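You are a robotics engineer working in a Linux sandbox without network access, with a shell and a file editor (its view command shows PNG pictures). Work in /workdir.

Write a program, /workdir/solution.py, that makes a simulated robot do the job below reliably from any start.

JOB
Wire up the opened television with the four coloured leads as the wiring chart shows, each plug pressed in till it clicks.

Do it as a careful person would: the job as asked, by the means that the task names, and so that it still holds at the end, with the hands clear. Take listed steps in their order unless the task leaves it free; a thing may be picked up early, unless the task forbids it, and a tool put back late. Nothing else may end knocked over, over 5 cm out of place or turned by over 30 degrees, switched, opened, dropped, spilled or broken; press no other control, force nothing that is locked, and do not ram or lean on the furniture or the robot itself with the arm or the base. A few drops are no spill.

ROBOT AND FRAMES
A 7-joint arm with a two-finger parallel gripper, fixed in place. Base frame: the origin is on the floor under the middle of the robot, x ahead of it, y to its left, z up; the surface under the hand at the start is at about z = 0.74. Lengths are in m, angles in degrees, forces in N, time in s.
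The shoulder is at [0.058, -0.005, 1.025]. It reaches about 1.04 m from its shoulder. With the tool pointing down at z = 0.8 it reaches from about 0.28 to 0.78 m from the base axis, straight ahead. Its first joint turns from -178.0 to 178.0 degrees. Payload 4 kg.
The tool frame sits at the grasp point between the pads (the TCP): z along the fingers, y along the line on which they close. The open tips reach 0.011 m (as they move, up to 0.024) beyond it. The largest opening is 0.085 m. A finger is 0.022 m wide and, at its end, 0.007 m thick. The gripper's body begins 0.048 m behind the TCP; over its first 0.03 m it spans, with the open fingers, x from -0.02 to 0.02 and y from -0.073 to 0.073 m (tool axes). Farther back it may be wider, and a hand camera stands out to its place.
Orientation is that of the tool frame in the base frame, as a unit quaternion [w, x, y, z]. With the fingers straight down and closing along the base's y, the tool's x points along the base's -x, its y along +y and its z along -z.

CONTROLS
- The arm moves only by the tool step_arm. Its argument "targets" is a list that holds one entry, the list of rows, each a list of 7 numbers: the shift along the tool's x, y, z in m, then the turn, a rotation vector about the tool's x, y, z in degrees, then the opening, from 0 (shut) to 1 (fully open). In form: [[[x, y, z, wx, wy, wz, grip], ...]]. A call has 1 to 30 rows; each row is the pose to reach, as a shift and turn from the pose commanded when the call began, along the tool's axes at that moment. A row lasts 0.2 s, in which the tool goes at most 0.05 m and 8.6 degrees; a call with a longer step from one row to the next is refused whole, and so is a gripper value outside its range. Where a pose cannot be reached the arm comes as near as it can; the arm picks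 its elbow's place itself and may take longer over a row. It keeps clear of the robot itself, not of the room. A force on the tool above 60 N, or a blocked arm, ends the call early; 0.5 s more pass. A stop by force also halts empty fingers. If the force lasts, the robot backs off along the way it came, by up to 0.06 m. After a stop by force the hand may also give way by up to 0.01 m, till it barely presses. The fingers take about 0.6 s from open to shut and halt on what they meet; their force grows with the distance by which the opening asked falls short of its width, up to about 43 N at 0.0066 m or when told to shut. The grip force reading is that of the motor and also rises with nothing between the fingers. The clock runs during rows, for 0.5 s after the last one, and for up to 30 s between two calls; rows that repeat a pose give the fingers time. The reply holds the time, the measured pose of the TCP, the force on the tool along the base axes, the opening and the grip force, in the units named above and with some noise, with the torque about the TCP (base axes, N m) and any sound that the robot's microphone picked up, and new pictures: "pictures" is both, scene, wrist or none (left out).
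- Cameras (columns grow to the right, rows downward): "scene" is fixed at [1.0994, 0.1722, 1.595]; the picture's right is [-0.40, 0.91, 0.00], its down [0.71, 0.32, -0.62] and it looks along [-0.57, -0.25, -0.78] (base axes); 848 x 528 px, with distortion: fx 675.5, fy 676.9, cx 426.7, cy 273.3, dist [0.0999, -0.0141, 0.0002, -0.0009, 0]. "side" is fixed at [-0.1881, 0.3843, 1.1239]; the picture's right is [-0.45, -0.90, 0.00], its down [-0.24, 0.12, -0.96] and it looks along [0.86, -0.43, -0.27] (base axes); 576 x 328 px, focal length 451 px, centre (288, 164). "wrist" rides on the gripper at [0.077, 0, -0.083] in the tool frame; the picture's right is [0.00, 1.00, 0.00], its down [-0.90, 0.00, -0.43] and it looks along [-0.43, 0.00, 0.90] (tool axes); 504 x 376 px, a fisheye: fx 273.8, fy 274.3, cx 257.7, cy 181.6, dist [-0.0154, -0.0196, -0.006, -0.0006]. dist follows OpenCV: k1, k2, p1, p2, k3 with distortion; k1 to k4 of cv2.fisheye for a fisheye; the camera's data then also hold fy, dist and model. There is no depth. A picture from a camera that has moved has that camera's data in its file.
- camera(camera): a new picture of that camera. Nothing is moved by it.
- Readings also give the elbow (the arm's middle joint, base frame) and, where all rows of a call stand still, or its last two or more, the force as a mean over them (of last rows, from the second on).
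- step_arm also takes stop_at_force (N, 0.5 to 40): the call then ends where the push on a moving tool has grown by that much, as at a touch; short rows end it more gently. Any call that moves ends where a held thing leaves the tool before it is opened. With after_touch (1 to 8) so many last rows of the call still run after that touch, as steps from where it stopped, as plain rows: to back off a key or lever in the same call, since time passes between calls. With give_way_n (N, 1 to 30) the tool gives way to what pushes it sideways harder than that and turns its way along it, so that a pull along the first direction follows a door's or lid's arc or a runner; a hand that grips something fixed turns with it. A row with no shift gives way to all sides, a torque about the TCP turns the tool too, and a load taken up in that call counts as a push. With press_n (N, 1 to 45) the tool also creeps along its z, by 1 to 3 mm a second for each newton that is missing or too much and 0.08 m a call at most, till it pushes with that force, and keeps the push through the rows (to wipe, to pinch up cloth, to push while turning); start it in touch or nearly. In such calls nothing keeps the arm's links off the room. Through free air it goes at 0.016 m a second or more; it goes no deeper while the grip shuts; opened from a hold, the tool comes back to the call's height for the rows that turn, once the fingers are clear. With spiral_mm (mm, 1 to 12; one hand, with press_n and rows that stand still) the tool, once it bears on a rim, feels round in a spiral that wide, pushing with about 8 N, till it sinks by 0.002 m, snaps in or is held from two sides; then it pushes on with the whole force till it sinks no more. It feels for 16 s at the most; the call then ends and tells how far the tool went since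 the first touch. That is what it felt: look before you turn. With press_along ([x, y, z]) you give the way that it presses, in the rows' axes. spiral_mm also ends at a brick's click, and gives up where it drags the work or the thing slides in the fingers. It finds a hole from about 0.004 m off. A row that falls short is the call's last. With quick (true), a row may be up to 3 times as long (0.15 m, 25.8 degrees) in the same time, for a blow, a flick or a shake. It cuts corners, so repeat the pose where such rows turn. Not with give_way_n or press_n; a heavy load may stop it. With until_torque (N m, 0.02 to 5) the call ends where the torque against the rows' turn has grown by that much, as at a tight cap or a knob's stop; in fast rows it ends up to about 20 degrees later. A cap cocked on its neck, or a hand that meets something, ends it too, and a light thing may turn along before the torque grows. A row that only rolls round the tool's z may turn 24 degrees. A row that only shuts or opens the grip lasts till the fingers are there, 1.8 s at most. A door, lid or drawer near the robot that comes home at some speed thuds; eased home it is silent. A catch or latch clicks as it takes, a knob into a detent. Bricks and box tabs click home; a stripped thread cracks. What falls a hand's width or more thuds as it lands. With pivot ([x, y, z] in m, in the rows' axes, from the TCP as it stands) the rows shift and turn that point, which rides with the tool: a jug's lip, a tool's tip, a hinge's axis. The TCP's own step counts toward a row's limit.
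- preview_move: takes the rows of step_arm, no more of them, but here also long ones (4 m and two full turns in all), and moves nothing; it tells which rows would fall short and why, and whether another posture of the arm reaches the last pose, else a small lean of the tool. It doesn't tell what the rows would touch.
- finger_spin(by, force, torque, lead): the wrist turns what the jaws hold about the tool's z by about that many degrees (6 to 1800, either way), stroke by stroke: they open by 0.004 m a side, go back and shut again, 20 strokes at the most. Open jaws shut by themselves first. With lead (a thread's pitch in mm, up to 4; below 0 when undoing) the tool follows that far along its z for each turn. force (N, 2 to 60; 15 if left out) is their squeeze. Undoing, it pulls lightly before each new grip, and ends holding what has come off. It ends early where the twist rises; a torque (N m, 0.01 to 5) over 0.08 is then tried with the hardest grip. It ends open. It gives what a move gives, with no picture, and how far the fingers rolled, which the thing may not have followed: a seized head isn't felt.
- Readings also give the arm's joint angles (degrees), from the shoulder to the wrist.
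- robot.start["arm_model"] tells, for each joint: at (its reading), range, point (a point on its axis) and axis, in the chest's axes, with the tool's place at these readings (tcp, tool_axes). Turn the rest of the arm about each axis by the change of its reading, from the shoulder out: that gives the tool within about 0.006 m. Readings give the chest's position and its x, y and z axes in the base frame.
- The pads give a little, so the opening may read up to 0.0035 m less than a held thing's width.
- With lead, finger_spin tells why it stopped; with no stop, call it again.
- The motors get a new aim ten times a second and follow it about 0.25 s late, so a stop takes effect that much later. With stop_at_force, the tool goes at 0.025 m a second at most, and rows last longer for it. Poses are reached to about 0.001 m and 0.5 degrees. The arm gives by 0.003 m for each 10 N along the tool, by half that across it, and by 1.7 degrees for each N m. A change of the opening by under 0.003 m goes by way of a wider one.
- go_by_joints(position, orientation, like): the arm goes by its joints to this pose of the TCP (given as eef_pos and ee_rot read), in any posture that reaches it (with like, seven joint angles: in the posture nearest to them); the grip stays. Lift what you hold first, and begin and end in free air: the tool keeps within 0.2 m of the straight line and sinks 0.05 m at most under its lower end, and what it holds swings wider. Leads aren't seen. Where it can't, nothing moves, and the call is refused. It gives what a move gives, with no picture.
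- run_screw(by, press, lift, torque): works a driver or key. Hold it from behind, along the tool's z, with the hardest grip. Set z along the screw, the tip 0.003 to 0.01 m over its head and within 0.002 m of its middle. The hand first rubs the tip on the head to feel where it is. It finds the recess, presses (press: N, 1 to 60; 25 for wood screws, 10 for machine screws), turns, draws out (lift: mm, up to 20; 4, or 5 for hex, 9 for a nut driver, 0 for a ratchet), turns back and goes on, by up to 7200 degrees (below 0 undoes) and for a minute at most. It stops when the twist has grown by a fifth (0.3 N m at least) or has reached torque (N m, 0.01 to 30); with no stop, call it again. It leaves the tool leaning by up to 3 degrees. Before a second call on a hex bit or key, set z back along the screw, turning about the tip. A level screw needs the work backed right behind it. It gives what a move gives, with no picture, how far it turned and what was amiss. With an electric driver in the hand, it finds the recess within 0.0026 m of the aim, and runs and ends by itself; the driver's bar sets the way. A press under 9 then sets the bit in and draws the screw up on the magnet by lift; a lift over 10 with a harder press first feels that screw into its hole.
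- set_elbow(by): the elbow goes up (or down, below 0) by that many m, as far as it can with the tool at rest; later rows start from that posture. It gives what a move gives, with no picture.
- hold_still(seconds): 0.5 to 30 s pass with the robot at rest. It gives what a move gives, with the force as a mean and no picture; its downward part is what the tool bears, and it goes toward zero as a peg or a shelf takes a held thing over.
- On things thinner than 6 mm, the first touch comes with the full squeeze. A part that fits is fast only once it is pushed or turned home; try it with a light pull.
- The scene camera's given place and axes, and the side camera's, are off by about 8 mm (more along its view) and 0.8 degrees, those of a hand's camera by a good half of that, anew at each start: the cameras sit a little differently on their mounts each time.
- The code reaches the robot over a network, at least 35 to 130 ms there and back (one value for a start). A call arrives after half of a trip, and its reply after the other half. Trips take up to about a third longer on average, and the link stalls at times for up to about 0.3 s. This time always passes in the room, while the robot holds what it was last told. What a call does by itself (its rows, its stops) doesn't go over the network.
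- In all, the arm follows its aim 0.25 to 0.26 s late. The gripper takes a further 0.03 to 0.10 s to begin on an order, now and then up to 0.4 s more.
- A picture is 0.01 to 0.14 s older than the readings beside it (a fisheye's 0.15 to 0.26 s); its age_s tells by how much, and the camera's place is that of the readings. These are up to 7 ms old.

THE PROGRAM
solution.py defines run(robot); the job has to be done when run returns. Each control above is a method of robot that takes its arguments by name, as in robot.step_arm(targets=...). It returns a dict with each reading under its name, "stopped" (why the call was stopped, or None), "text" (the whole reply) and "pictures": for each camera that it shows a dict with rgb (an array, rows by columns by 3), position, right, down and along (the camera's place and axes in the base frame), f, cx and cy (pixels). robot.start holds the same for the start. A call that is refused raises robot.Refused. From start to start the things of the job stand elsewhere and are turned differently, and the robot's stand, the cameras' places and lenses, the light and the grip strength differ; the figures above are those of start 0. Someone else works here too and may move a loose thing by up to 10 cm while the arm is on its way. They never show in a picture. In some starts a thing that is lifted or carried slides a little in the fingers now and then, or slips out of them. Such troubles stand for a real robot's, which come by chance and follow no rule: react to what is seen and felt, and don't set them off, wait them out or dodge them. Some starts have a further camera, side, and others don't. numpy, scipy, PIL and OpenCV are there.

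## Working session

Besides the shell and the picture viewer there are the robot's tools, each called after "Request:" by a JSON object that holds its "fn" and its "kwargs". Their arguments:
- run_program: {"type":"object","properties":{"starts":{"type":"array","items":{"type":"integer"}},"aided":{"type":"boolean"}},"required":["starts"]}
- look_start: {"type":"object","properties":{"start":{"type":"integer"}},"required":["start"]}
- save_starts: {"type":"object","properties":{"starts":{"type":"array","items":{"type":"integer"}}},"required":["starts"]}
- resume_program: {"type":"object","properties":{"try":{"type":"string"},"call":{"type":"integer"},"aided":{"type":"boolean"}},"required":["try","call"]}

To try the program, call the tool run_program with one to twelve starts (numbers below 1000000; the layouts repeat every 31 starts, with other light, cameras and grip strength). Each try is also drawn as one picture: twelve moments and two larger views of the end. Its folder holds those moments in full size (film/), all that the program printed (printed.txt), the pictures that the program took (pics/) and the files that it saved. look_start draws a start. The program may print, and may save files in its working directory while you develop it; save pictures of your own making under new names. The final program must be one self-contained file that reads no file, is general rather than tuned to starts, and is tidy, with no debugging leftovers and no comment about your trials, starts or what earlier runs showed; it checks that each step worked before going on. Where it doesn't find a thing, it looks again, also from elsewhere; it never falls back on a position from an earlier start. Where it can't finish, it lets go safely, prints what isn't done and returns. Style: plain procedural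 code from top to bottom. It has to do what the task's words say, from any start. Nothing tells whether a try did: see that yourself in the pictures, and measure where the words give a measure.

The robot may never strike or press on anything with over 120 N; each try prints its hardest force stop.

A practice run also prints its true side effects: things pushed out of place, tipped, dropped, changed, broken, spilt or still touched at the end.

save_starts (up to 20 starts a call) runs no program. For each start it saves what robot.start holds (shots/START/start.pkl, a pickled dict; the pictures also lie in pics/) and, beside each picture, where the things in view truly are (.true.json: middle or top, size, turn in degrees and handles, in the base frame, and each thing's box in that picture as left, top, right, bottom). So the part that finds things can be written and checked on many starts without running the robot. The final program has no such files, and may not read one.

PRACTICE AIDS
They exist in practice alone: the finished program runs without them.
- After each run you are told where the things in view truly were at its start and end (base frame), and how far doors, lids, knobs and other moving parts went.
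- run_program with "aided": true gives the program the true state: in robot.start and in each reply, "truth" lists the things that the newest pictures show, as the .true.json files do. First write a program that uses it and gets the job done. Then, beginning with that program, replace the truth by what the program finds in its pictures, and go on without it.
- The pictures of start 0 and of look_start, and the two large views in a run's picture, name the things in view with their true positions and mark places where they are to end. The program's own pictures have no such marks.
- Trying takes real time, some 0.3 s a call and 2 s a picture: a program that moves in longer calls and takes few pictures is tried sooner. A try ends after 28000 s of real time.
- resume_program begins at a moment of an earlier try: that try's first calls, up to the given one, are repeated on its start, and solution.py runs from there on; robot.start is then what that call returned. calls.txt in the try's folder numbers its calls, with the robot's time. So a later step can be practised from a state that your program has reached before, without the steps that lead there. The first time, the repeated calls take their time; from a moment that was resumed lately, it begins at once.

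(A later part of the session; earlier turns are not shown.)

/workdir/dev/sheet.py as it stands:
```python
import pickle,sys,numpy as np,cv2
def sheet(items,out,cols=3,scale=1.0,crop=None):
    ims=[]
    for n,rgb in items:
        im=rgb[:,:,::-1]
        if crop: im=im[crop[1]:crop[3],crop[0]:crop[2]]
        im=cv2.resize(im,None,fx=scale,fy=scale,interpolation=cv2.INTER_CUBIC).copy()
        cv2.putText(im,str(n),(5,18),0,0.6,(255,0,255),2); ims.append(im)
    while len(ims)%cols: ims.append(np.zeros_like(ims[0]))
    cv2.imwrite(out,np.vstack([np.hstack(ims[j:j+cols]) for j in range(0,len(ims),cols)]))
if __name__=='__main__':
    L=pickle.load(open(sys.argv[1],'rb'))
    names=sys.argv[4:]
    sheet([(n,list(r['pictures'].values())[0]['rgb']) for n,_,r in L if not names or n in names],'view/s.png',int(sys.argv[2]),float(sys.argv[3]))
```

```bash
cd /workdir && cat src/c_tv.py src/d_colour.py
```

```text
# ---------------------------------------------------------------- finding the set

def tone(rgb):
    """Brightness and two colour ratios as logarithms, so that the light only shifts them."""
    r, g, b = np.moveaxis(np.log(np.asarray(rgb, np.float32) + 12), -1, 0)
    return np.stack([0.2 * (r + g + b), r - g, b - g], -1).astype(np.float32)


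def paint(look, yaw, step):
    """A pattern of rectangles turned by yaw: its tones and where it is defined."""
    span = 2 * np.hypot(look[0][1], look[0][3])
    x, y, _ = np.moveaxis(grid(np.zeros(3), about_z(-yaw), (span, span), step), -1, 0)
    tones, mask = np.zeros(x.shape + (3,), np.float32), None
    for left, right, front, back, colour in look:
        cover = (np.clip(np.minimum(x - left, right - x) / step + 0.5, 0, 1)
                 * np.clip(np.minimum(y - front, back - y) / step + 0.5, 0, 1))[..., None]
        if mask is None:
            mask, cover = (cover[..., 0] > 0.5).astype(np.float32), 1
        tones += cover * (tone(colour) - tones)
    return tones, mask


def match_look(pic, look, centre, axes, reach, yaws, step, least_seen=0.3):
    """Where on a plane a pattern fits the picture best: correlation, place and turn."""
    span = 2 * np.hypot(look[0][1], look[0][3])
    points = grid(centre, axes, (span + 2 * reach,) * 2, step)
    seen = in_view(pic, points).astype(np.float32)
    image = tone(colours_at(pic, points)) * seen[..., None]
    planes = [np.ascontiguousarray(image[..., k]) for k in range(3)]
    power = (image * image).sum(-1)

    def slide(a, b):
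        return cv2.matchTemplate(a, np.ascontiguousarray(b), cv2.TM_CCORR)

    best = (-1.0, centre, 0.0)
    for yaw in yaws:
        tones, mask = paint(look, yaw, step)
        tones = (tones - tones[mask > 0].mean(0)) * mask[..., None]
        count = np.maximum(slide(seen, mask), 1)
        cross, var_image, var_look = 0, slide(power, mask), slide(seen, (tones * tones).sum(-1))
        for k in range(3):
            sum_image, sum_look = slide(planes[k], mask), slide(seen, tones[..., k])
            cross = cross + slide(planes[k], tones[..., k]) - sum_image * sum_look / count
            var_image -= sum_image ** 2 / count
            var_look -= sum_look ** 2 / count
        floor = 0.002 * count
        score = cross / np.sqrt(np.maximum(var_image, floor) * np.maximum(var_look, floor))
        share = count / mask.sum()
        score *= np.where(share < least_seen, 0, np.minimum(share, 1) ** 0.15)
        row, col = np.unravel_index(score.argmax(), score.shape)
        if score[row, col] > best[0]:
            half = mask.shape[0] // 2
            best = (float(score[row, col]), points[row + half, col + half], yaw)
    return best


def match_set(pic, near=None):
    """The set's pose from the colours of its boards, anywhere in reach or round an earlier pose."""
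    level = TABLE_Z + SOCKET_HEIGHT + BOARD_LEVEL if near is None else near.origin[2] + BOARD_LEVEL
    if near is None:
        _, place, yaw = match_look(pic, SET_LOOK, level * UP, np.eye(3), 0.95, np.arange(0, 360, 9), 0.01, 0.6)
    else:
        _, place, yaw = match_look(pic, SET_LOOK, near.origin + BOARD_LEVEL * UP, np.eye(3), 0.15,
                                   near.yaw + np.arange(-36, 37, 4), 0.005)
    score, place, yaw = match_look(pic, SET_LOOK, place, np.eye(3), 0.02, yaw + np.arange(-6, 7), 0.002)
    return SimpleNamespace(origin=place - BOARD_LEVEL * UP, yaw=wrap(yaw), score=score)


def find_slot(pic, guess, yaw, reach):
    """The middle of the dark slot in a socket's white top near a guess, or None."""
    step, axes, size = 0.0004, about_z(yaw), np.array([0.0192, 0.0136])
    corners = guess + np.array([[x, y, 0] for x in (-0.01, 0.01) for y in (-0.007, 0.007)]) @ axes.T
    if not in_view(pic, corners).all():
        return None
    x, y, _ = np.moveaxis(np.abs(grid(np.zeros(3), np.eye(3), size, step)), -1, 0)
    slot = np.clip((SLOT[0] / 2 - x) / step + 0.5, 0, 1) * np.clip((SLOT[1] / 2 - y) / step + 0.5, 0, 1)
    blur = 0.7 * np.linalg.norm(guess - pic.place) / pic.fx / step
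    template = cv2.GaussianBlur((1 - slot).astype(np.float32), (0, 0), blur)
    image = colours_at(pic, grid(guess, axes, size + 2 * reach, step)).min(-1)
    score = cv2.matchTemplate(image, template, cv2.TM_CCOEFF_NORMED)
    row, col = np.unravel_index(score.argmax(), score.shape)
    if score[row, col] < 0.85 or not (0 < row < score.shape[0] - 1 and 0 < col < score.shape[1] - 1):
        return None
    shift = [index + (a - c) / (2 * (a - 2 * b + c) - 1e-9) - (count - 1) / 2 for index, count, (a, b, c) in
             ((col, score.shape[1], score[row, col - 1:col + 2]), (row, score.shape[0], score[row - 1:row + 2, col]))]
    return guess + axes[:, :2] @ shift * step


def find_slots(pic, tv, reach):
    """The pixels of all open slots that a picture shows."""
    found = {name: find_slot(pic, on_set(tv, *place), tv.yaw, reach) for name, place in SOCKETS.items()}
    return {name: project(pic, point) for name, point in found.items() if point is not None}


def calibrate(views, tv):
    """Fit the camera's mounting error and the set's pose to the slots in several pictures."""
    def misfit(x):
        pose = SimpleNamespace(origin=x[6:9], yaw=np.degrees(x[9]))
        errors = [project(remount(pic, x[:6]), [on_set(pose, *SOCKETS[name]) for name in slots])
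                  - list(slots.values()) for pic, slots in views]
        priors = [x[:3] / 0.03, x[3:6] / 0.05, [(x[8] - TABLE_Z - SOCKET_HEIGHT) / 0.005]]
        return np.concatenate([e.ravel() for e in errors] + priors)

    fit = least_squares(misfit, np.r_[np.zeros(6), tv.origin, np.radians(tv.yaw)],
                        loss="soft_l1", f_scale=0.5, x_scale=0.001)
    pose = SimpleNamespace(origin=fit.x[6:9], yaw=float(np.degrees(fit.x[9])))
    return fit.x[:6], pose, float(np.percentile(np.abs(fit.fun), 85))


# ---------------------------------------------------------------- colours and the chart

HUES = {"red": (359, 13), "orange": (25, 11), "yellow": (51, 12), "blue": (220, 22)}  # middle, half width


def colourness(rgb, white, colour):
    """From 0 to 1: how purely pixels show a lead's colour in light of the given white."""
    balanced = (rgb * (white.mean() / white)).astype(np.float32)
    hue, _, value = np.moveaxis(cv2.cvtColor(balanced, cv2.COLOR_RGB2HSV), -1, 0)
    middle, half = HUES[colour]
    window = np.clip(2.0 - 1.5 * np.abs(wrap(hue - middle)) / half, 0, 1)
    return (window * (value - balanced.min(-1)) / (value + 12)).astype(np.float32)


def white_of_sockets(pic, tv):
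    """The colour of the light, from the rims of the sockets."""
    rim = [on_set(tv, x + dx, y + dy) for x, y in SOCKETS.values() for dx in (-0.004, 0.004) for dy in (-0.006, 0.006)]
    colours = colours_at(pic, np.array(rim)[in_view(pic, rim)])
    shares = colours / colours.sum(-1, keepdims=True)
    return np.median(shares, 0) / np.array([1.0, 0.99, 0.93])


def opened(image, width, height):
    return cv2.morphologyEx(image, cv2.MORPH_OPEN, np.ones((int(height) | 1, int(width) | 1), np.uint8))


def strongest_blobs(image, count, radius):
    """(height, row, column) of the highest separate peaks."""
    image, peaks = cv2.GaussianBlur(image, (0, 0), radius / 6), []
    for _ in range(count):
        row, col = np.unravel_index(image.argmax(), image.shape)
        peaks.append((float(image[row, col]), row, col))
        cv2.circle(image, (int(col), int(row)), int(radius), 0, -1)
    return peaks


def read_chart(pic, tv):
    """For each colour the two sockets that the chart joins, or None if it can't be read."""
    step = 0.0015
    axes = about_z(tv.yaw) @ Rotation.from_euler("x", 62, degrees=True).as_matrix()
    points = grid(on_set(tv, 0, 0.27, 0.09), axes, (1.0, 0.6), step)
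    rgb, seen = colours_at(pic, points), in_view(pic, points)
    if seen.mean() < 0.05:
        return None
    darkest = rgb.min(-1) * seen
    paper = np.percentile(darkest[seen], 90)
    white = np.median(rgb[darkest >= paper], 0)
    on_paper = cv2.blur((darkest > 0.5 * paper).astype(np.float32), (31, 31)) > 0.5
    marks, colours = [], []
    for colour in HUES:
        squares = colourness(rgb, white, colour) * seen
        squares = (opened(squares, 7, 7) - opened(squares, 21, 21)) * on_paper
        for height, row, col in strongest_blobs(squares, 2, 20):
            if height < 0.15:
                return None
            marks.append((col, row))
            colours.append(colour)

    # The chart is a plan of the set: its marks have to fall on the sockets.
    marks, plan = np.array(marks, float), np.array(list(SOCKETS.values()))
    scaled = (marks - marks.mean(0)) / marks.std(0) * plan.std(0) + plan.mean(0)
    _, order = linear_sum_assignment(((scaled[:, None] - plan) ** 2).sum(-1))
    warp, _ = cv2.findHomography(marks, plan[order])
    if warp is None or np.abs(cv2.perspectiveTransform(marks[None], warp)[0] - plan[order]).max() > 0.008:
        return None
    names = list(SOCKETS)
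    return {colour: [names[k] for k, c in zip(order, colours) if c == colour] for colour in HUES}
```

```bash
cd /workdir && cat src/e_plug.py src/f_move.py
```

```text
# ---------------------------------------------------------------- finding plugs

def head_outline():
    """Sample points of the head's edges and faces, with the faces' outward normals."""
    axes, along = np.eye(3), np.linspace(-0.75, 0.75, 6)
    edges, sides, faces, normals = [], [], [], []
    for k in range(3):
        a, b = axes[k - 1], axes[k - 2]
        for sign in (-1, 1):
            faces.append([sign * axes[k] + u * a + v * b for u in along[::2] + 0.15 for v in along[::2] + 0.15])
            normals.append(sign * axes[k])
            for other in (-1, 1):
                edges.append([sign * a + other * b + u * axes[k] for u in along])
                sides.append([sign * a, other * b])
    return np.array(edges) * HEAD / 2, np.array(sides), np.array(faces) * HEAD / 2, np.array(normals)


def head_scores(pic, layers, places, turns):
    """How well each pose of a plug's head explains the edges and the colour in a picture."""
    edges, sides, faces, normals = head_outline()
    eye = np.einsum("nji,nj->ni", turns, pic.place - places)

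    def facing(normal):
        return (eye @ normal.T - np.abs(normal) @ HEAD / 2) / np.linalg.norm(eye, axis=1)[:, None]

    def pixels(points):
        return project(pic, places[:, None, None] + np.einsum("nij,ekj->neki", turns, points))

    first, second = facing(sides[:, 0]), facing(sides[:, 1])
    line = pixels(edges)
    run_of = line[:, :, -1] - line[:, :, 0]
    length = np.linalg.norm(run_of, axis=-1) + 1e-9
    across = run_of[..., ::-1] * (1, -1) / length[..., None]
    outward = (across * (line.mean(2) - project(pic, places)[:, None])).sum(-1, keepdims=True)
    across = (across * np.sign(outward))[:, :, None]
    jump = (sample(layers, line - 0.7 * across) - sample(layers, line + 0.7 * across)).mean(2)
    shown = np.maximum(first, second) > 0
    rim = length * shown * (np.minimum(first, second) < 0.1)
    weight = np.where(rim > 0, rim, 0.5 * length * shown)
    contrast = (np.sqrt(np.linalg.norm(jump[..., :3], axis=-1)) * weight).sum(1) / weight.sum(1)

    area = np.maximum(facing(normals), 0)
    inside = (sample(layers, pixels(faces))[..., 3].mean(2) * area).sum(1) / area.sum(1)
    outside = (sample(layers, line + 2.5 * across)[..., 3].mean(2) * rim).sum(1) / rim.sum(1)
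    return contrast + 0.5 * (inside - outside), inside


def picture_layers(pic, white, colour):
    """Log colours for the edges and, as a fourth layer, the lead's colour."""
    return cv2.GaussianBlur(np.dstack([np.log(pic.rgb + 12), colourness(pic.rgb, white, colour)]), (0, 0), 0.6)


def fit_head(pics, white, colour, place, turn, spread, count=1200):
    """The head's pose near a guess; spread is the search width along (m) and about (degrees) its own axes."""
    layers = [picture_layers(pic, white, colour) for pic in pics]
    random, spread = np.random.default_rng(0), np.array(spread, float)
    trials = random.uniform(-1, 1, (count, 6)) * spread
    for round_ in range(7):
        places = place + trials[:, :3] @ turn.T
        turns = turn @ Rotation.from_rotvec(trials[:, 3:], degrees=True).as_matrix()
        scores, insides = np.mean([head_scores(p, l, places, turns) for p, l in zip(pics, layers)], 0)
        best = np.argsort(-scores)[:12]
        result = SimpleNamespace(place=places[best[0]], turn=turns[best[0]], score=scores[best[0]],
                                 inside=insides[best[0]])
        nearby = trials[best].repeat(25, 0) + random.normal(size=(300, 6)) * spread * 0.15 * 0.6 ** round_
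        trials = np.clip(np.vstack([trials[best], nearby]), -spread, spread)
    return result


def find_parked_plugs(pic, tv, white):
    """For each colour the places of its two plugs in the rail, and the rail's yaw; or None."""
    step, axes = 0.001, about_z(tv.yaw)
    centre = on_set(tv, 0, -0.24)
    centre[2] = tv.origin[2] - SOCKET_HEIGHT + PARKED_HEIGHT + HEAD[2] / 2
    points = grid(centre, axes, (0.76, 0.22), step)
    rgb, seen = colours_at(pic, points), in_view(pic, points)
    plugs = {}
    for colour in HUES:
        heads = colourness(rgb, white, colour) * seen
        heads = opened(heads, 11, 7) - np.maximum(opened(heads, 45, 7), opened(heads, 7, 45))
        fits = [fit_head([pic], white, colour, points[row, col] - HEAD[2] / 2 * UP, axes, (0.009, 0.007, 0, 0, 0, 0))
                for height, row, col in strongest_blobs(heads, 3, 25) if height > 0.06]
        fits = sorted((fit for fit in fits if fit.inside > 0.3), key=lambda fit: -fit.score)[:2]
        if len(fits) < 2:
            return None
        plugs[colour] = [fit.place for fit in fits]
    places = np.array([place for pair in plugs.values() for place in pair])
    along, across = ((places - places.mean(0)) @ axes)[:, :2].T
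    slope = along @ across / (along @ along)
    if np.abs(across - slope * along).max() > 0.004:
        return None
    return plugs, tv.yaw + np.degrees(np.arctan(slope))


# ---------------------------------------------------------------- moving the arm

def take_reply(arm, reply):
    arm.reply = reply
    arm.at, arm.turned = measured_pose(reply)
    return reply


def adopt_measured_pose(arm):
    arm.place, arm.tool = arm.at, arm.turned


def path_rows(start, waypoints, stride):
    """Poses along straight legs, at most a stride apart, easing in and out."""
    poses, (p0, r0) = [], start
    for p1, r1 in waypoints:
        turn = Rotation.from_matrix(r0.T @ r1).as_rotvec()
        even = max(np.linalg.norm(p1 - p0) / stride, np.degrees(np.linalg.norm(turn)) / 8.0)
        count = int(max(1, np.ceil(1.25 * even)))
        for k in range(1, count + 1):
            s = k / count - 0.25 * np.sin(2 * np.pi * k / count) / (2 * np.pi)
            poses.append((p0 + s * (p1 - p0), r0 @ Rotation.from_rotvec(s * turn).as_matrix()))
        p0, r0 = p1, r1
    return poses


def follow(arm, waypoints, stride=0.04, hold=0, **options):
    """Go through (place, orientation) waypoints; the last call takes the options."""
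    poses = path_rows((arm.place, arm.tool), waypoints, stride)
    poses += poses[-1:] * hold
    while poses:
        part, poses = poses[:30], poses[30:]
        rows = [[*(arm.tool.T @ (p - arm.place)).tolist(),
                 *Rotation.from_matrix(arm.tool.T @ r).as_rotvec(degrees=True).tolist(),
                 arm.opening / FULL_OPENING] for p, r in part]
        reply = take_reply(arm, arm.robot.step_arm(targets=[rows], **({} if poses else options)))
        arm.place, arm.tool = part[-1]
        if reply["stopped"] or "press_n" in options:
            adopt_measured_pose(arm)
            break
    return arm.reply


def move(arm, place, tool=None, **options):
    return follow(arm, [(np.asarray(place, float), arm.tool if tool is None else tool)], **options)


def set_opening(arm, opening, **options):
    arm.opening = opening
    return move(arm, arm.place, **options)


def look(arm, waypoints, stride=0.04):
    """Go through waypoints, come to rest and take a picture with the hand camera."""
    reply = follow(arm, waypoints, stride, hold=2, pictures="wrist")
    if reply["stopped"]:
        reply = move(arm, arm.place, hold=1, pictures="wrist")
    return make_hand_picture(reply, arm.mount)


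def go_by_joints(arm, place, tool, roll):
    """Go to a pose with the elbow up and the last joint near roll."""
    x, y, z, w = Rotation.from_matrix(tool).as_quat()
    like = [yaw_of(place - arm.shoulder), 25, 0, 80, 0, 75, roll]
    take_reply(arm, arm.robot.go_by_joints(position=place.tolist(), orientation=[w, x, y, z], like=like))
    arm.place, arm.tool = place, tool


def make_arm(robot):
    start, model = robot.start, robot.start["arm_model"]
    joints = np.array(model["point"])
    arm = SimpleNamespace(
        robot=robot, opening=FULL_OPENING, mount=np.zeros(6),
        shoulder=start["chest position"] + joints[1] @ start["chest axes"],
        span=np.linalg.norm(joints[3] - joints[1]) + np.linalg.norm(joints[5] - joints[3]),
        hand_length=np.linalg.norm(joints[5] - model["tcp"]))
    take_reply(arm, start)
    adopt_measured_pose(arm)
    return arm


def reaches(arm, place, tool):
    wrist = place - arm.hand_length * tool[:, 2]
    return np.linalg.norm(wrist - arm.shoulder) < arm.span - 0.005
```

```bash
cd /workdir && cat dev/ex4.py dev/wrap.py dev/lib.py
```

```text
def leaned(tool, angle):
    return tool @ Rotation.from_euler("y", angle, degrees=True).as_matrix()

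def dbg(arm, name):
    r = arm.reply
    extra = [l[:70] for l in r['text'].split('\n') if not l.startswith(('clock', 'eef_pos', 'ee_rot', 'wrist_force', 'moment', 'gripper_w', 'grip_force', 'joint', 'elbow', 'chest'))]
    print('  ', name, 't', r['clock'], r['eef_pos'], 'err', np.round((arm.at - arm.place) * 1000, 1), 'F', r['wrist_force'], 'w', r['gripper_width'], extra)

def truth(arm, colour, place):
    T = [t for t in arm.reply.get('truth', []) if t['name'] == colour + ' plug']
    if not T: return None
    t = min(T, key=lambda t: np.linalg.norm(np.array(t['centre']) - place))
    return np.round((place - 0.005 * UP - t['centre']) * 1000, 1), t['yaw'], t['tilt']

def upright_grip():
    return SimpleNamespace(tool=hand_down(0), tcp=np.array([0, 0, HEAD[2] / 2 - 0.012 + TIP_REACH]), width=HEAD[0], free=np.array([0.2, 1, 1, 1, 0, 0]))

def leaning_grip(side, lean):
    tool = leaned(hand_down(-90 * side), lean)
    return SimpleNamespace(tool=tool, tcp=-0.0015 * UP + tool @ [0.0015, 0, -0.0045 - TIP_REACH], width=HEAD[1], free=np.array([1, 0.2, 1, 0, 1, 0]))

def hand_for(grip, place, turn):
    return place + turn @ grip.tcp, turn @ grip.tool

def held_pose(arm, grip):
    turn = arm.turned @ grip.tool.T
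    return arm.at - turn @ grip.tcp, turn

def settle(arm, place, tool):
    for _ in range(2):
        if np.linalg.norm(arm.at - place) < 0.0008: break
        adopt_measured_pose(arm)
        move(arm, place, tool, hold=1)

def run(robot):
    arm = make_arm(robot)
    tv = match_set(make_picture(robot.start['pictures']['scene']))
    move(arm, [*arm.place[:2], max(arm.place[2], 1.05)])
    B = hand_down(tv.yaw + 180)
    go_by_joints(arm, on_set(tv, 0, -0.04, 0.25), B, 90)
    wiring = read_chart(look(arm, [(on_set(tv, 0, 0.04, 0.21), leaned(B, -45))]), tv)
    pics = [look(arm, [(on_set(tv, 0, -0.02, 0.17), B)]),
            look(arm, [(on_set(tv, 0.03, -0.04, 0.17), leaned(hand_down(tv.yaw + 90), 25))]),
            look(arm, [(on_set(tv, 0, -0.02, 0.15), hand_down(tv.yaw))])]
    views = []
    for p in pics:
        t = match_set(p, tv); views.append((p, find_slots(p, t, 0.008)))
    arm.mount, tv, e = calibrate(views, t)
    white = white_of_sockets(remount(pics[-1], arm.mount), tv)
    plugs, rail_yaw = find_parked_plugs(look(arm, [(on_set(tv, 0, -0.19, 0.17), hand_down(tv.yaw))]), tv, white)
    print(tv, e, rail_yaw)
    carry = tv.origin[2] + 0.045
    todo = []
    for colour in ('blue', 'red', 'yellow', 'orange'):
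        names = sorted(wiring[colour], key=lambda n: SOCKETS[n][0])
        ps = sorted(plugs[colour], key=lambda p: p @ about_z(tv.yaw)[:, 0])
        todo += sorted([(colour, n, p) for n, p in zip(names, ps)], key=lambda j: (SOCKETS[j[1]][1], -SOCKETS[j[1]][0]))
    for colour, name, place in todo:
        turn = about_z(rail_yaw); seat_turn = about_z(tv.yaw)
        slot = on_set(tv, *SOCKETS[name])
        grip = upright_grip()
        if not all(reaches(arm, *hand_for(grip, np.r_[p[:2], carry], turn)) for p in (place, slot)):
            grip = leaning_grip(np.sign((place - arm.shoulder) @ turn[:, 0]), 25)
        print(colour, name, 'width', grip.width)
        arm.opening = grip.width + 0.014
        tcp, tool = hand_for(grip, place, turn)
        pic = look(arm, [(np.r_[tcp[:2], carry + 0.02], tool), (tcp + 0.025 * UP, tool)])
        fit = fit_head([pic], white, colour, place, turn, (0.004, 0.004, 0, 0, 0, 0))
        print('   hover', round(fit.score, 2), round(fit.inside, 2), truth(arm, colour, fit.place))
        tcp, tool = hand_for(grip, fit.place, turn)
        move(arm, tcp, tool, stride=0.006, stop_at_force=6); dbg(arm, 'down')
        set_opening(arm, 0.0, hold=1); dbg(arm, 'shut')
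        off = turn.T @ (arm.at - fit.place) - grip.tcp
        grip.tcp = grip.tcp + off * (grip.free[:3] == 1)
        up = hand_for(grip, np.r_[place[:2], carry], turn)
        front = hand_for(grip, np.r_[(slot - 0.02 * seat_turn[:, 1])[:2], carry], seat_turn)
        if grip.width < 0.015: front = hand_for(grip, np.r_[(slot - 0.03 * seat_turn @ (grip.tool[:, 0] * [1, 1, 0]))[:2], carry], seat_turn)
        pic = look(arm, [up, front], stride=0.025); dbg(arm, 'front')
        if arm.reply['gripper_width'] < 0.008:
            print('LOST'); robot.camera(camera='scene'); look(arm, [(arm.place + 0.03 * UP, arm.tool)]); return
        hp, ht = held_pose(arm, grip)
        fit = fit_head([pic], white, colour, hp, ht, grip.free * (0.005, 0.005, 0.005, 15, 15, 15))
        print('   held', round(fit.score, 2), round(fit.inside, 2), np.round(ht.T @ (fit.place - hp) * 1000, 1), np.round(Rotation.from_matrix(ht.T @ fit.turn).as_rotvec(degrees=True), 1), 'truth-fit', truth(arm, colour, fit.place), 'truth-exp', truth(arm, colour, hp))
        seen = find_slot(pic, slot, tv.yaw, 0.005)
        print('   slot', None if seen is None else np.round((seen - slot) * 1000, 1), list(find_slots(pic, tv, 0.004)))
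        if seen is not None: slot = seen
        over = hand_for(grip, slot + (HEAD[2] / 2 + BLADE_LENGTH + 0.004) * UP, seat_turn)
        follow(arm, [(over[0] + 0.012 * UP, over[1]), over], stride=0.015, hold=1); dbg(arm, 'over')
        settle(arm, *over); dbg(arm, 'settled')
        move(arm, arm.place - 0.021 * UP, stride=0.002, stop_at_force=20); dbg(arm, 'pressed')
        print('   gap', np.round((held_pose(arm, grip)[0] - slot - HEAD[2] / 2 * UP) * 1000, 1))
        if 'snap' not in arm.reply['text']:
            move(arm, arm.place, hold=3, press_n=25, spiral_mm=3, press_along=list(arm.tool.T @ -UP)); dbg(arm, 'spiral')
            print('   gap', np.round((held_pose(arm, grip)[0] - slot - HEAD[2] / 2 * UP) * 1000, 1))
        adopt_measured_pose(arm)
        move(arm, arm.place + 0.004 * UP, stride=0.001, stop_at_force=3); dbg(arm, 'pull')
        set_opening(arm, grip.width + 0.014)
        pic = look(arm, [(np.r_[arm.place[:2], carry + 0.025], arm.tool)])
        fit = fit_head([pic], white, colour, slot + 0.009 * UP, seat_turn, (0.002, 0, 0.006, 0, 0, 0))
        print('   seated', round(fit.score, 2), round(fit.inside, 2), np.round((fit.place - slot - HEAD[2] / 2 * UP) * 1000, 1), truth(arm, colour, fit.place))
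    look(arm, [(on_set(tv, 0, -0.04, 0.18), hand_down(tv.yaw))])
_r4 = run
def run(robot):
    _r4(robot); print('\n' * 3000)


# ---- development only
import pickle, traceback, time as _time
_run = run
class _Spy:
    def __init__(s, r): s._r = r; s.start = r.start; s.Refused = r.Refused; s.log = [('start', {}, r.start)]
    def __getattr__(s, n):
        f = getattr(s._r, n)
        def g(**k):
            r = f(**k); s.log.append((n, k, r)); return r
        return g
def run(robot):
    spy = _Spy(robot)
    try:
        _run(spy)
    except Exception:
        print(traceback.format_exc())
    pickle.dump(spy.log, open('log.pkl', 'wb'))
import pickle,glob,sys,time,json
sys.path.insert(0,'/workdir/dev')
from sheet import sheet
exec(''.join(open(f).read() for f in sorted(glob.glob('/workdir/src/[a-z]_*.py'))))
def loadlog(d): return pickle.load(open(f'/workdir/runs/{d}/log.pkl','rb'))
def wrists(L): return [r for n,a,r in L[1:] if r.get('pictures') and 'wrist' in r['pictures'] and 'eef_pos' in r]
def draw_head(pic,fits,half=40,scale=4):
    c=project(pic,fits[0].place); x0,y0=int(c[0])-half,int(c[1])-half
    im=cv2.warpAffine(pic.rgb.astype(np.uint8),np.array([[scale,0,-x0*scale],[0,scale,-y0*scale]],float),(2*half*scale,2*half*scale),flags=cv2.INTER_CUBIC)
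    e,s,f,n=head_outline()
    for fit in fits:
        eye=fit.turn.T@(pic.place-fit.place)
        for k in range(12):
            if max(eye@s[k,j]-np.abs(s[k,j])@HEAD/2 for j in (0,1))>0:
                for p in project(pic,fit.place+e[k]@fit.turn.T): cv2.circle(im,(int(round((p[0]-x0)*scale)),int(round((p[1]-y0)*scale))),1,(0,255,255),-1)
    return im
```

```bash
cd /workdir && grep -v '^$' runs/006_start14/printed.txt | cut -c1-260
```

```text
namespace(origin=array([0.6481743 , 0.19974908, 0.78045004]), yaw=-133.47412075243918) 0.10694228297861344 -134.98475252109233
blue VIDEO width 0.018
   hover 0.85 0.48 (array([-0.6, -0.3, -0. ]), -135.0, 0)
   down t 37.6 [0.4496, 0.2873, 0.7821] err [ 0.2 -0.4  0.1] F [-0.6, 0.7, 0.5] w 0.0317 []
   shut t 38.7 [0.4494, 0.2873, 0.7828] err [ 0.  -0.4  0.8] F [0.9, 0.0, 1.5] w 0.0183 ['mean force: [0.04, 0.19, 1.16]']
   front t 42.3 [0.5748, 0.1726, 0.8446] err [-0.  -0.2 -0.7] F [-0.4, 0.1, 0.0] w 0.0183 ['mean force: [-0.02, 0.11, -0.17]']
   held 0.79 0.5 [-0.9  3.8  5. ] [-8.6 -0.  -0. ] truth-fit (array([ 3. , -2.1,  3.8]), -133.0, 2) truth-exp (array([-0.4, -0.2, -1.2]), -133.0, 2)
   slot [-0.2  0.2  0. ] ['LED', 'SPEAKER', 'VIDEO', 'PANEL']
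   over t 44.2 [0.5887, 0.1594, 0.8213] err [-0.5  0.1 -0.5] F [0.0, -0.1, -0.4] w 0.0183 []
   settled t 44.2 [0.5887, 0.1594, 0.8213] err [-0.5  0.1 -0.5] F [0.0, -0.1, -0.4] w 0.0183 []
   pressed t 47.5 [0.589, 0.1596, 0.8085] err [-0.2  0.3  7.7] F [-4.5, -2.0, 14.7] w 0.0179 ['heard: snap']
   gap [-0.2  0.3  0.7]
   pull t 49.3 [0.589, 0.1596, 0.8085] err [ 0.  0. -4.] F [-0.5, 1.3, 7.5] w 0.0179 []
   seated 0.87 0.5 [-0.1 -0.1  0.8] (array([-0.1, -0.6, -1.3]), -133.0, 1)
blue PANEL width 0.018
   hover 0.81 0.49 (array([-0.7,  1.4, -2. ]), -129.0, 7)
   down t 57.5 [0.4884, 0.3258, 0.7774] err [0. 0. 0.] F [1.0, -0.1, 0.1] w 0.0316 ['stopped in row 6: the force on the tool changed by as much as was aske']
   shut t 58.7 [0.4866, 0.3255, 0.7782] err [-1.8 -0.3  0.8] F [-2.3, -1.2, 4.0] w 0.0184 ['mean force: [-1.83, -1.22, 2.74]']
   front t 62.9 [0.6688, 0.1925, 0.8406] err [-0.8 -0.7 -0.1] F [0.6, -0.2, 0.3] w 0.0181 ['mean force: [0.37, 0.12, -0.1]']
   held 0.92 0.53 [-0.6  4.4  5. ] [-11.2  -0.    0. ] truth-fit (array([ 2.2, -1. ,  2.4]), -133.0, 4) truth-exp (array([-1.3,  1.6, -2.6]), -133.0, 4)
   slot [-0.1 -0.3  0. ] ['LIGHT', 'SPEAKER', 'PANEL']
   over t 64.6 [0.6827, 0.1786, 0.8174] err [-1.4 -0.5  0.2] F [-0.6, -0.1, -0.9] w 0.0181 []
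   settled t 65.6 [0.6842, 0.1787, 0.8175] err [ 0.1 -0.4  0.3] F [-0.2, -0.2, -0.4] w 0.0181 []
   pressed t 69.0 [0.6837, 0.1806, 0.8043] err [-0.4  1.5  8.1] F [-6.1, 0.8, 12.6] w 0.0181 []
   gap [-0.4  1.5  1.1]
   spiral t 77.1 [0.6831, 0.1804, 0.8044] err [0. 0. 0.] F [-0.3, 0.5, 1.0] w 0.0181 ['mean force: [-0.37, 1.11, 8.48]', 'the tool went since the first touch: [-0.0007, -0.0003, 0.0003]', 'stopped in row 4: it sank and bears again, or is held from two sides; '
   gap [-0.6  1.5  1.2]
   pull t 78.7 [0.6831, 0.1804, 0.8044] err [0. 0. 0.] F [-0.6, -0.3, 0.0] w 0.0181 ['stopped in row 5: the force on the tool changed by as much as was aske']
   seated 0.84 0.46 [0.3 0.3 3.4] (array([-0.7,  0.4, -0.6]), -133.0, 4)
red 12V IN width 0.018
   hover 1.0 0.62 (array([-0.1,  0.3, -0. ]), -135.0, 0)
   down t 86.3 [0.5381, 0.3755, 0.7823] err [ 0.2 -0.8  0.3] F [0.7, 0.0, -0.1] w 0.0316 []
   shut t 87.5 [0.5381, 0.3755, 0.7823] err [ 0.2 -0.8  0.3] F [0.3, 0.2, 0.0] w 0.018 ['mean force: [0.22, 0.09, 0.09]']
   front t 90.9 [0.5378, 0.234, 0.8458] err [-0.3 -1.2  1. ] F [1.0, -0.2, -0.9] w 0.018 ['mean force: [0.02, -0.46, -0.12]']
   held 0.82 0.56 [ 0.6 -2.6 -3.6] [ 6.5  0.  -0. ] truth-fit (array([-2.9,  1.9, -4.1]), -134.0, 0) truth-exp (array([-0.6,  0.5, -0.6]), -134.0, 0)
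   slot [-0.   0.3  0. ] ['LED', '12V OUT', '12V IN', 'AUDIO']
   over t 92.8 [0.5529, 0.2216, 0.8217] err [ 0.4 -0.1  0.4] F [-0.1, 0.5, 0.3] w 0.018 []
   settled t 92.8 [0.5529, 0.2216, 0.8217] err [ 0.4 -0.1  0.4] F [-0.1, 0.5, 0.3] w 0.018 []
   pressed t 96.2 [0.5528, 0.2223, 0.8079] err [0.3 0.6 7.6] F [-6.3, -0.8, 15.1] w 0.018 ['heard: snap']
   gap [0.3 0.6 0.6]
   pull t 97.9 [0.5528, 0.2223, 0.8079] err [ 0.  0. -4.] F [-2.8, 1.8, 8.7] w 0.018 []
   seated 0.99 0.61 [0.1 0.1 2. ] (array([-0.9,  0.3,  1. ]), -134.0, 0)
red 12V OUT width 0.018
   hover 0.95 0.61 (array([-1. ,  1.5, -2. ]), -128.0, 5)
   down t 105.8 [0.5743, 0.4141, 0.7775] err [-0.7 -0.4 -4.5] F [-1.6, -1.8, 4.8] w 0.0314 []
   shut t 107.2 [0.5742, 0.4143, 0.7782] err [-0.8 -0.2 -3.8] F [-2.0, -1.2, 7.0] w 0.0186 ['mean force: [-1.22, -0.93, 6.37]']
   front t 109.9 [0.6051, 0.3085, 0.8329] err [-1.  -0.1 -7.8] F [-0.5, 0.2, -0.1] w 0.0186 ['mean force: [-0.05, 0.0, -0.16]']
   held 0.82 0.57 [-1.   2.5  2.2] [-1.  0. -0.] truth-fit (array([0.9, 0.2, 0.9]), -131.0, 1) truth-exp (array([-1.6,  1.2, -1.3]), -131.0, 1)
   slot [0.2 0.2 0. ] ['LED', '12V OUT', 'AUDIO']
   over t 111.7 [0.6202, 0.2962, 0.8105] err [-0.6  1.2 -6.7] F [-0.5, 2.0, 1.5] w 0.0186 []
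   settled t 113.6 [0.6207, 0.2946, 0.8176] err [-0.1 -0.4  0.4] F [-0.1, 0.5, 0.0] w 0.0186 []
   pressed t 117.0 [0.6199, 0.2961, 0.8041] err [-0.9  1.1  7.9] F [-5.4, 1.2, 11.9] w 0.0186 ['heard: snap']
   gap [-0.9  1.1  0.9]
   pull t 118.8 [0.62, 0.2961, 0.8041] err [ 0.1  0.  -4. ] F [-1.7, 1.5, 6.1] w 0.0186 []
   seated 0.99 0.6 [0.3 0.3 2.5] (array([-0.7, -0. ,  0.5]), -132.0, 1)
yellow AUDIO width 0.018
   hover 0.9 0.7 (array([-0.1,  0.5, -0. ]), -135.0, 0)
   down t 127.1 [0.3989, 0.2341, 0.7773] err [0. 0. 0.] F [0.4, -0.7, 1.5] w 0.0322 ['stopped in row 6: the force on the tool changed by as much as was aske']
   shut t 128.3 [0.3991, 0.2348, 0.7783] err [0.2 0.7 1. ] F [0.7, -1.4, 3.1] w 0.0177 ['mean force: [0.9, -0.07, 2.13]']
   front t 131.3 [0.487, 0.1813, 0.841] err [-0.5  1.4  0.2] F [0.4, -0.3, 0.5] w 0.0177 ['mean force: [0.18, -0.25, -0.32]']
   held 0.82 0.61 [ 0.5 -0.5 -0.5] [ 5.3 -0.  -0. ] truth-fit (array([-1.2,  0.6, -0.8]), -133.0, 1) truth-exp (array([-0.5,  0.6, -0.4]), -133.0, 1)
   slot [-0.4  0.4  0. ] ['AUDIO']
   over t 133.1 [0.5016, 0.1676, 0.8176] err [0.  1.  0.3] F [0.0, 0.2, 0.4] w 0.0177 []
   settled t 134.1 [0.5018, 0.1661, 0.8179] err [ 0.2 -0.5  0.6] F [0.5, -0.3, -0.6] w 0.0177 []
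   pressed t 137.5 [0.5022, 0.1667, 0.8042] err [0.6 0.1 7.9] F [-4.5, -0.5, 17.5] w 0.0177 ['heard: snap']
   gap [0.6 0.3 0.9]
   pull t 139.2 [0.5022, 0.1667, 0.8042] err [ 0.  0. -4.] F [-1.8, 1.0, 9.2] w 0.0177 []
   seated 0.93 0.69 [-0.  -0.   1.6] (array([-0.9, -0. , -0.4]), -133.0, 0)
yellow SPEAKER width 0.018
   hover 0.85 0.73 (array([-2.1,  0.1, -2. ]), -141.0, 9)
   down t 146.9 [0.3587, 0.1975, 0.7775] err [0. 0. 0.] F [-0.2, -0.4, 1.6] w 0.0316 ['stopped in row 6: the force on the tool changed by as much as was aske']
   shut t 148.3 [0.3601, 0.1995, 0.7783] err [1.4 2.  0.8] F [2.4, 3.2, 2.0] w 0.0179 ['mean force: [1.7, 2.56, 2.38]']
   front t 152.2 [0.5226, 0.0687, 0.8412] err [-0.2  0.9  0.4] F [0.1, 0.8, -0.5] w 0.0179 ['mean force: [0.02, -0.02, -0.47]']
   held 0.99 0.66 [ 0.1 -1.2 -0.8] [ 6.3  0.  -0. ] truth-fit (array([-2.3,  2.3, -4. ]), -134.0, 2) truth-exp (array([-1.3,  1.5, -3.1]), -134.0, 2)
   slot [-0.1  0.3  0. ] ['SPEAKER']
   over t 154.1 [0.5364, 0.0548, 0.8177] err [-0.8  0.5  0.4] F [0.3, -0.7, -0.8] w 0.0179 []
   settled t 156.0 [0.5371, 0.055, 0.8173] err [-0.1  0.7  0. ] F [-0.2, -0.3, 0.0] w 0.0179 []
   pressed t 159.4 [0.5365, 0.0556, 0.8041] err [-0.7  1.3  7.8] F [-6.9, 1.0, 17.5] w 0.0179 []
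   gap [-0.7  1.2  0.8]
   spiral t 176.3 [0.536, 0.0559, 0.8043] err [0. 0. 0.] F [-1.2, -3.0, 10.1] w 0.0179 ['mean force: [-0.32, 0.05, 9.29]', 'the tool went since the first touch: [-0.0007, 0.0003, 0.0002]']
   gap [-1.   1.3  1. ]
   pull t 178.1 [0.5361, 0.0558, 0.8043] err [0. 0. 0.] F [-0.4, -0.9, -0.5] w 0.0179 ['stopped in row 6: the force on the tool changed by as much as was aske']
   seated 0.87 0.66 [-0.2 -0.2  4.7] (array([-0.8,  0.1,  0.7]), -135.0, 1)
orange LED width 0.012
   hover 0.6 0.61 (array([-0.9, -0.7, -0. ]), -135.0, 0)
   down t 187.1 [0.6183, 0.4565, 0.7863] err [-0.4  0.6 -1.2] F [-0.6, 0.2, -0.2] w 0.0257 []
   shut t 188.4 [0.6182, 0.4565, 0.7866] err [-0.5  0.6 -0.9] F [0.1, -0.5, 0.8] w 0.0121 ['mean force: [0.01, -0.2, -0.09]']
   front t 191.6 [0.6474, 0.3221, 0.849] err [ 0.8  0.5 -0.1] F [-0.8, 0.4, 0.0] w 0.0121 ['mean force: [0.5, -0.16, -0.37]']
   held 0.81 0.65 [-0.9 -1.   5. ] [  0.  -11.7  -0. ] truth-fit (array([-0.6, -0.1,  4.3]), -133.0, 0) truth-exp (array([-0.5, -1.4, -0.7]), -133.0, 0)
   slot [ 0.  -0.1  0. ] ['LIGHT', 'LED']
   over t 193.7 [0.6656, 0.342, 0.8253] err [ 0.3  0.7 -0.3] F [0.4, -0.5, -0.3] w 0.0121 []
   settled t 193.7 [0.6656, 0.342, 0.8253] err [ 0.3  0.7 -0.3] F [0.4, -0.5, -0.3] w 0.0121 []
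   pressed t 197.3 [0.6654, 0.3408, 0.8166] err [0. 0. 0.] F [-2.2, -0.8, -0.8] w 0.0121 ['stopped in row 14: the force on the tool changed by as much as was ask']
   gap [-0.  -0.5  5. ]
   spiral t 206.6 [0.6639, 0.339, 0.8123] err [0. 0. 0.] F [-0.4, -0.5, -1.4] w 0.0121 ['mean force: [-2.56, -1.57, 8.21]', 'the tool went since the first touch: [-0.0014, -0.0016, -0.0044]', 'heard: snap', 'stopped in row 4: it sank and bears again, or is hel
   gap [-0.7 -1.3  1.3]
   pull t 208.3 [0.6639, 0.339, 0.8123] err [0. 0. 0.] F [-1.3, 0.3, -0.6] w 0.0121 ['stopped in row 6: the force on the tool changed by as much as was aske']
   seated 0.85 0.66 [-0. -0.  5.] (array([-0.5, -0.2,  2.9]), -133.0, 3)
orange LIGHT width 0.012
   hover 0.46 0.48 (array([ 0.7, -0.4, -2. ]), -128.0, 8)
   down t 215.3 [0.6582, 0.4945, 0.7879] err [0.9 0.3 0.4] F [-0.1, -0.3, 0.7] w 0.0256 []
   shut t 216.5 [0.6582, 0.4943, 0.7882] err [0.9 0.1 0.7] F [-0.2, 0.4, 1.1] w 0.0119 ['mean force: [-0.09, 0.34, 0.62]']
   front t 220.7 [0.7644, 0.2931, 0.8499] err [-0.2 -0.4 -0.8] F [0.1, 0.9, 0.4] w 0.0119 ['mean force: [0.07, 0.27, 0.05]']
   held 0.89 0.57 [ 0.3 -0.1  0.6] [ -0.  -14.1  -0. ] truth-fit (array([-0.3,  0.1, -1.8]), -133.0, 9) truth-exp (array([-0.1,  0.2, -2.4]), -133.0, 9)
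   slot [ 0.3 -0.4  0. ] ['LIGHT']
   over t 222.7 [0.7832, 0.3129, 0.8272] err [-0.4  0.2  0. ] F [-0.1, 0.8, 0.3] w 0.0119 []
   settled t 222.7 [0.7832, 0.3129, 0.8272] err [-0.4  0.2  0. ] F [-0.1, 0.8, 0.3] w 0.0119 []
   pressed t 226.1 [0.7848, 0.3135, 0.8167] err [ 1.2  0.8 10.5] F [-4.3, -0.8, 9.9] w 0.0119 []
   gap [1.5 0.9 3.6]
   spiral t 235.6 [0.7831, 0.3133, 0.813] err [0. 0. 0.] F [-1.1, -0.8, 2.9] w 0.0119 ['mean force: [-0.34, -0.25, 8.52]', 'the tool went since the first touch: [-0.0017, -0.0003, -0.0036]', 'heard: snap', 'stopped in row 4: it sank and bears again, or is held
   gap [0.9 0.8 0.3]
   pull t 237.3 [0.7831, 0.3134, 0.8132] err [0. 0. 0.] F [-0.3, -2.4, -0.8] w 0.0119 ['stopped in row 6: the force on the tool changed by as much as was aske']
   seated 0.75 0.6 [1.3 1.3 2.3] (array([ 0.5,  0.1, -0.8]), -134.0, 5)
```

```bash
cd /workdir && grep -v '^$' runs/006_start19/printed.txt | cut -c1-260; ls runs/006_start19 runs/006_start19/pics; cat runs/006_start19/calls.txt | cut -c1-150 | tail -20
```

```text
namespace(origin=array([ 0.50574085, -0.08878419,  0.78016907]), yaw=-179.1605345534764) 0.15377963909573936 -180.92394011894098
blue VIDEO width 0.018
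   hover 0.85 0.44 (array([ 0.2,  0.2, -0.3]), -180.0, 0)
   down t 44.6 [0.4715, 0.0854, 0.7818] err [0.3 0.2 0.1] F [-0.3, -0.1, 0.8] w 0.0324 []
   shut t 45.8 [0.4712, 0.0853, 0.7816] err [-0.   0.1 -0.1] F [-0.1, -0.5, -0.4] w 0.0178 ['mean force: [0.06, 0.25, 0.01]']
   front t 49.1 [0.4351, -0.0539, 0.8451] err [-0.1  0.8  1. ] F [0.1, -0.9, -0.3] w 0.0178 ['mean force: [-0.14, -0.07, -0.25]']
   held 0.8 0.39 [-0.6  1.2  2.9] [-0.1  0.   0. ] truth-fit (array([ 0.7, -1.3,  2. ]), -179.0, 1) truth-exp (array([ 0. , -0.1, -0.8]), -179.0, 1)
   slot [-0.5  0.   0. ] ['LED', 'SPEAKER', 'VIDEO', 'PANEL']
   over t 51.0 [0.4343, -0.074, 0.8214] err [-0.8  0.6  0.8] F [0.1, 0.6, -0.9] w 0.0178 []
   settled t 52.0 [0.4353, -0.0749, 0.8202] err [ 0.2 -0.3 -0.4] F [0.5, -0.1, 0.6] w 0.0178 []
   pressed t 55.3 [0.4361, -0.0756, 0.8073] err [ 1.  -1.   7.7] F [-3.4, 1.1, 18.4] w 0.0178 ['heard: snap']
   gap [ 1.1 -1.   0.7]
   pull t 57.1 [0.4361, -0.0755, 0.8073] err [ 0.   0.1 -4. ] F [-2.4, 0.9, 10.7] w 0.0178 []
   seated 0.92 0.49 [0.3 0.  0.8] (array([-0.7,  0.2, -0.6]), -179.0, 0)
blue PANEL width 0.018
   hover 0.77 0.43 (array([ 0.8,  1.6, -2.3]), -173.0, 8)
   down t 64.9 [0.5254, 0.086, 0.7774] err [0. 0. 0.] F [0.6, -0.6, 0.0] w 0.0322 ['stopped in row 6: the force on the tool changed by as much as was aske']
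   shut t 66.0 [0.5241, 0.0866, 0.7782] err [-1.3  0.6  0.8] F [-1.1, 0.0, 3.2] w 0.0182 ['mean force: [-0.85, -0.52, 2.11]']
   front t 69.8 [0.5171, -0.1083, 0.8409] err [1.1 0.4 0.2] F [0.2, -0.8, 0.6] w 0.0182 ['mean force: [0.19, -0.18, -0.2]']
   held 0.94 0.48 [-0.   0.2  0.1] [0.7 0.  0. ] truth-fit (array([ 0.1,  2.6, -3.5]), -178.0, 3) truth-exp (array([ 0. ,  2.8, -3.6]), -178.0, 3)
   slot [0.2 0.5 0. ] ['LIGHT', 'SPEAKER', 'PANEL']
   over t 71.6 [0.517, -0.1281, 0.8158] err [ 0.5  0.1 -1.4] F [0.5, -0.2, 0.5] w 0.0182 []
   settled t 72.6 [0.5163, -0.1276, 0.8175] err [-0.2  0.6  0.3] F [-0.2, 0.6, -0.9] w 0.0182 []
   pressed t 75.9 [0.5171, -0.1267, 0.8043] err [0.6 1.5 8.1] F [-3.7, 2.8, 14.9] w 0.0182 []
   gap [0.7 1.5 1.1]
   spiral t 92.9 [0.5174, -0.1261, 0.8042] err [0. 0. 0.] F [1.7, -0.1, 11.6] w 0.0182 ['mean force: [-1.37, 0.28, 9.51]', 'the tool went since the first touch: [0.0002, 0.0008, 0.0001]']
   gap [0.9 1.7 1. ]
   pull t 94.6 [0.5173, -0.126, 0.8043] err [-0.1  0.1 -3.9] F [2.2, -1.8, 6.5] w 0.0182 []
   seated 0.92 0.47 [0.2 0.  3.3] (array([-0.3,  0.9, -2.1]), -178.0, 2)
red 12V IN width 0.018
   hover 1.13 0.64 (array([ 0.1,  0.2, -0.3]), -180.0, 0)
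   down t 103.0 [0.5912, 0.0866, 0.7773] err [0. 0. 0.] F [-0.7, 0.2, 0.7] w 0.0315 ['stopped in row 6: the force on the tool changed by as much as was aske']
   shut t 104.5 [0.5952, 0.0869, 0.7796] err [4.  0.3 2.3] F [6.5, -0.8, 0.9] w 0.0179 ['mean force: [3.81, 0.03, 0.85]']
   front t 107.8 [0.4536, 0.0185, 0.8421] err [-0.6  1.4 -0. ] F [0.7, 0.3, -1.1] w 0.0179 ['mean force: [0.15, 0.16, -0.65]']
   held 0.96 0.57 [ 0.5 -1.9 -1.7] [6.4 0.  0. ] truth-fit (array([-0.9,  1.8, -3.5]), -179.0, 1) truth-exp (array([-0.4, -0.1, -1.8]), -179.0, 1)
   slot [-1. -0.  0.] ['LED', '12V OUT', '12V IN', 'AUDIO']
   over t 109.6 [0.4535, -0.0018, 0.8184] err [ 0.   1.1 -0.2] F [0.6, -0.6, -0.1] w 0.0179 []
   settled t 110.6 [0.453, -0.0027, 0.8185] err [-0.5  0.2 -0.1] F [-0.1, 0.0, -0.8] w 0.0179 []
   pressed t 113.9 [0.4541, -0.0031, 0.8052] err [ 0.6 -0.2  7.6] F [-2.2, 0.4, 16.7] w 0.0179 ['heard: snap']
   gap [ 0.7 -0.2  0.6]
   pull t 115.7 [0.4541, -0.0031, 0.8052] err [ 0.  0. -4.] F [0.4, -0.1, 5.1] w 0.0179 []
   seated 1.05 0.62 [0.3 0.  0.9] (array([-0.2,  0.5, -1.5]), -179.0, 0)
red 12V OUT width 0.018
   hover 0.96 0.63 (array([ 0.3,  1.6, -2.3]), -173.0, 4)
   down t 123.9 [0.6482, 0.0876, 0.7775] err [0. 0. 0.] F [-0.8, 0.2, 0.5] w 0.0317 ['stopped in row 6: the force on the tool changed by as much as was aske']
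   shut t 125.1 [0.6479, 0.0879, 0.7785] err [-0.3  0.3  1. ] F [1.0, 1.8, 2.1] w 0.0179 ['mean force: [0.8, 0.29, 1.64]']
   front t 128.0 [0.5537, 0.0166, 0.8412] err [-0.5 -1.7  0.2] F [-0.1, 0.0, 0.0] w 0.0179 ['mean force: [-0.38, -0.06, -0.25]']
   held 0.96 0.57 [-0.5  4.   0.8] [14.9 -0.  -0. ] truth-fit (array([ 0.3,  1.2, -0.9]), -180.0, 11) truth-exp (array([-0.3,  5.2, -1.6]), -180.0, 11)
   slot [-0.8  0.7  0. ] ['LED', '12V OUT', 'AUDIO']
   over t 129.9 [0.5531, -0.0016, 0.8174] err [-0.5 -0.6 -0.1] F [0.0, 0.0, 0.4] w 0.0179 []
   settled t 130.8 [0.5537, -0.001, 0.8172] err [ 0.1 -0.  -0.3] F [-0.3, -0.3, -0.7] w 0.0179 []
   pressed t 133.9 [0.5548, -0.0013, 0.8118] err [0. 0. 0.] F [-0.2, 0.0, 2.5] w 0.0179 ['stopped in row 13: the force on the tool changed by as much as was ask']
   gap [ 1.3 -0.4  8.3]
   spiral t 140.7 [0.5541, 0.0053, 0.8049] err [0. 0. 0.] F [0.4, 0.9, 0.4] w 0.0179 ['mean force: [-0.54, -0.08, 8.43]', 'the tool went since the first touch: [-0.0003, 0.0067, -0.0068]', 'heard: snap', 'stopped in row 4: it sank and bears again, or is held f
   gap [0.5 6.3 1.4]
   pull t 142.1 [0.5541, 0.0054, 0.805] err [0. 0. 0.] F [0.4, -0.7, -1.2] w 0.0179 ['stopped in row 4: the force on the tool changed by as much as was aske']
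   seated 0.99 0.66 [-0.1 -0.   5.3] (array([-0.5, -0.3,  2. ]), -179.0, 7)
yellow AUDIO width 0.018
   hover 0.97 0.72 (array([-0.7,  0.3, -0.3]), 180.0, 0)
   down t 149.1 [0.3989, 0.0858, 0.7805] err [ 0.6  0.5 -1.2] F [-1.3, -0.1, 0.0] w 0.0322 []
   shut t 150.3 [0.3989, 0.0857, 0.7805] err [ 0.6  0.4 -1.2] F [-0.2, 0.0, 0.1] w 0.018 ['mean force: [0.28, -0.3, 0.02]']
   front t 153.3 [0.3871, 0.0454, 0.8422] err [0.3 0.4 0. ] F [0.9, 0.2, 0.2] w 0.0 ['mean force: [-0.13, -0.27, -0.25]']
LOST
runs/006_start19:
calls.txt
film
film.png
log.pkl
pics
printed.txt
solution.py

runs/006_start19/pics:
000_scene.json
000_scene.png
000_side.json
000_side.png
000_wrist.json
000_wrist.png
004_wrist.json
004_wrist.png
005_wrist.json
005_wrist.png
007_wrist.json
007_wrist.png
008_wrist.json
008_wrist.png
010_wrist.json
010_wrist.png
012_wrist.json
012_wrist.png
016_wrist.json
016_wrist.png
024_wrist.json
024_wrist.png
025_wrist.json
025_wrist.png
029_wrist.json
029_wrist.png
039_wrist.json
039_wrist.png
040_wrist.json
040_wrist.png
044_wrist.json
044_wrist.png
052_wrist.json
052_wrist.png
053_wrist.json
053_wrist.png
057_wrist.json
057_wrist.png
066_wrist.json
066_wrist.png
067_wrist.json
067_wrist.png
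071_wrist.json
071_wrist.png
072_wrist.json
072_wrist.png
073_scene.json
073_scene.png
074_wrist.json
074_wrist.png
37 117.1 s step_arm
38 118.4 s step_arm
39 121.6 s step_arm
40 123.9 s step_arm
41 125.1 s step_arm
42 128.0 s step_arm
43 129.9 s step_arm
44 130.8 s step_arm
45 133.9 s step_arm
46 140.7 s step_arm
47 142.1 s step_arm
48 143.0 s step_arm
49 144.4 s step_arm
50 147.1 s step_arm
51 149.1 s step_arm
52 150.3 s step_arm
53 152.4 s step_arm
54 153.3 s step_arm
55 153.4 s camera
56 154.6 s step_arm
```

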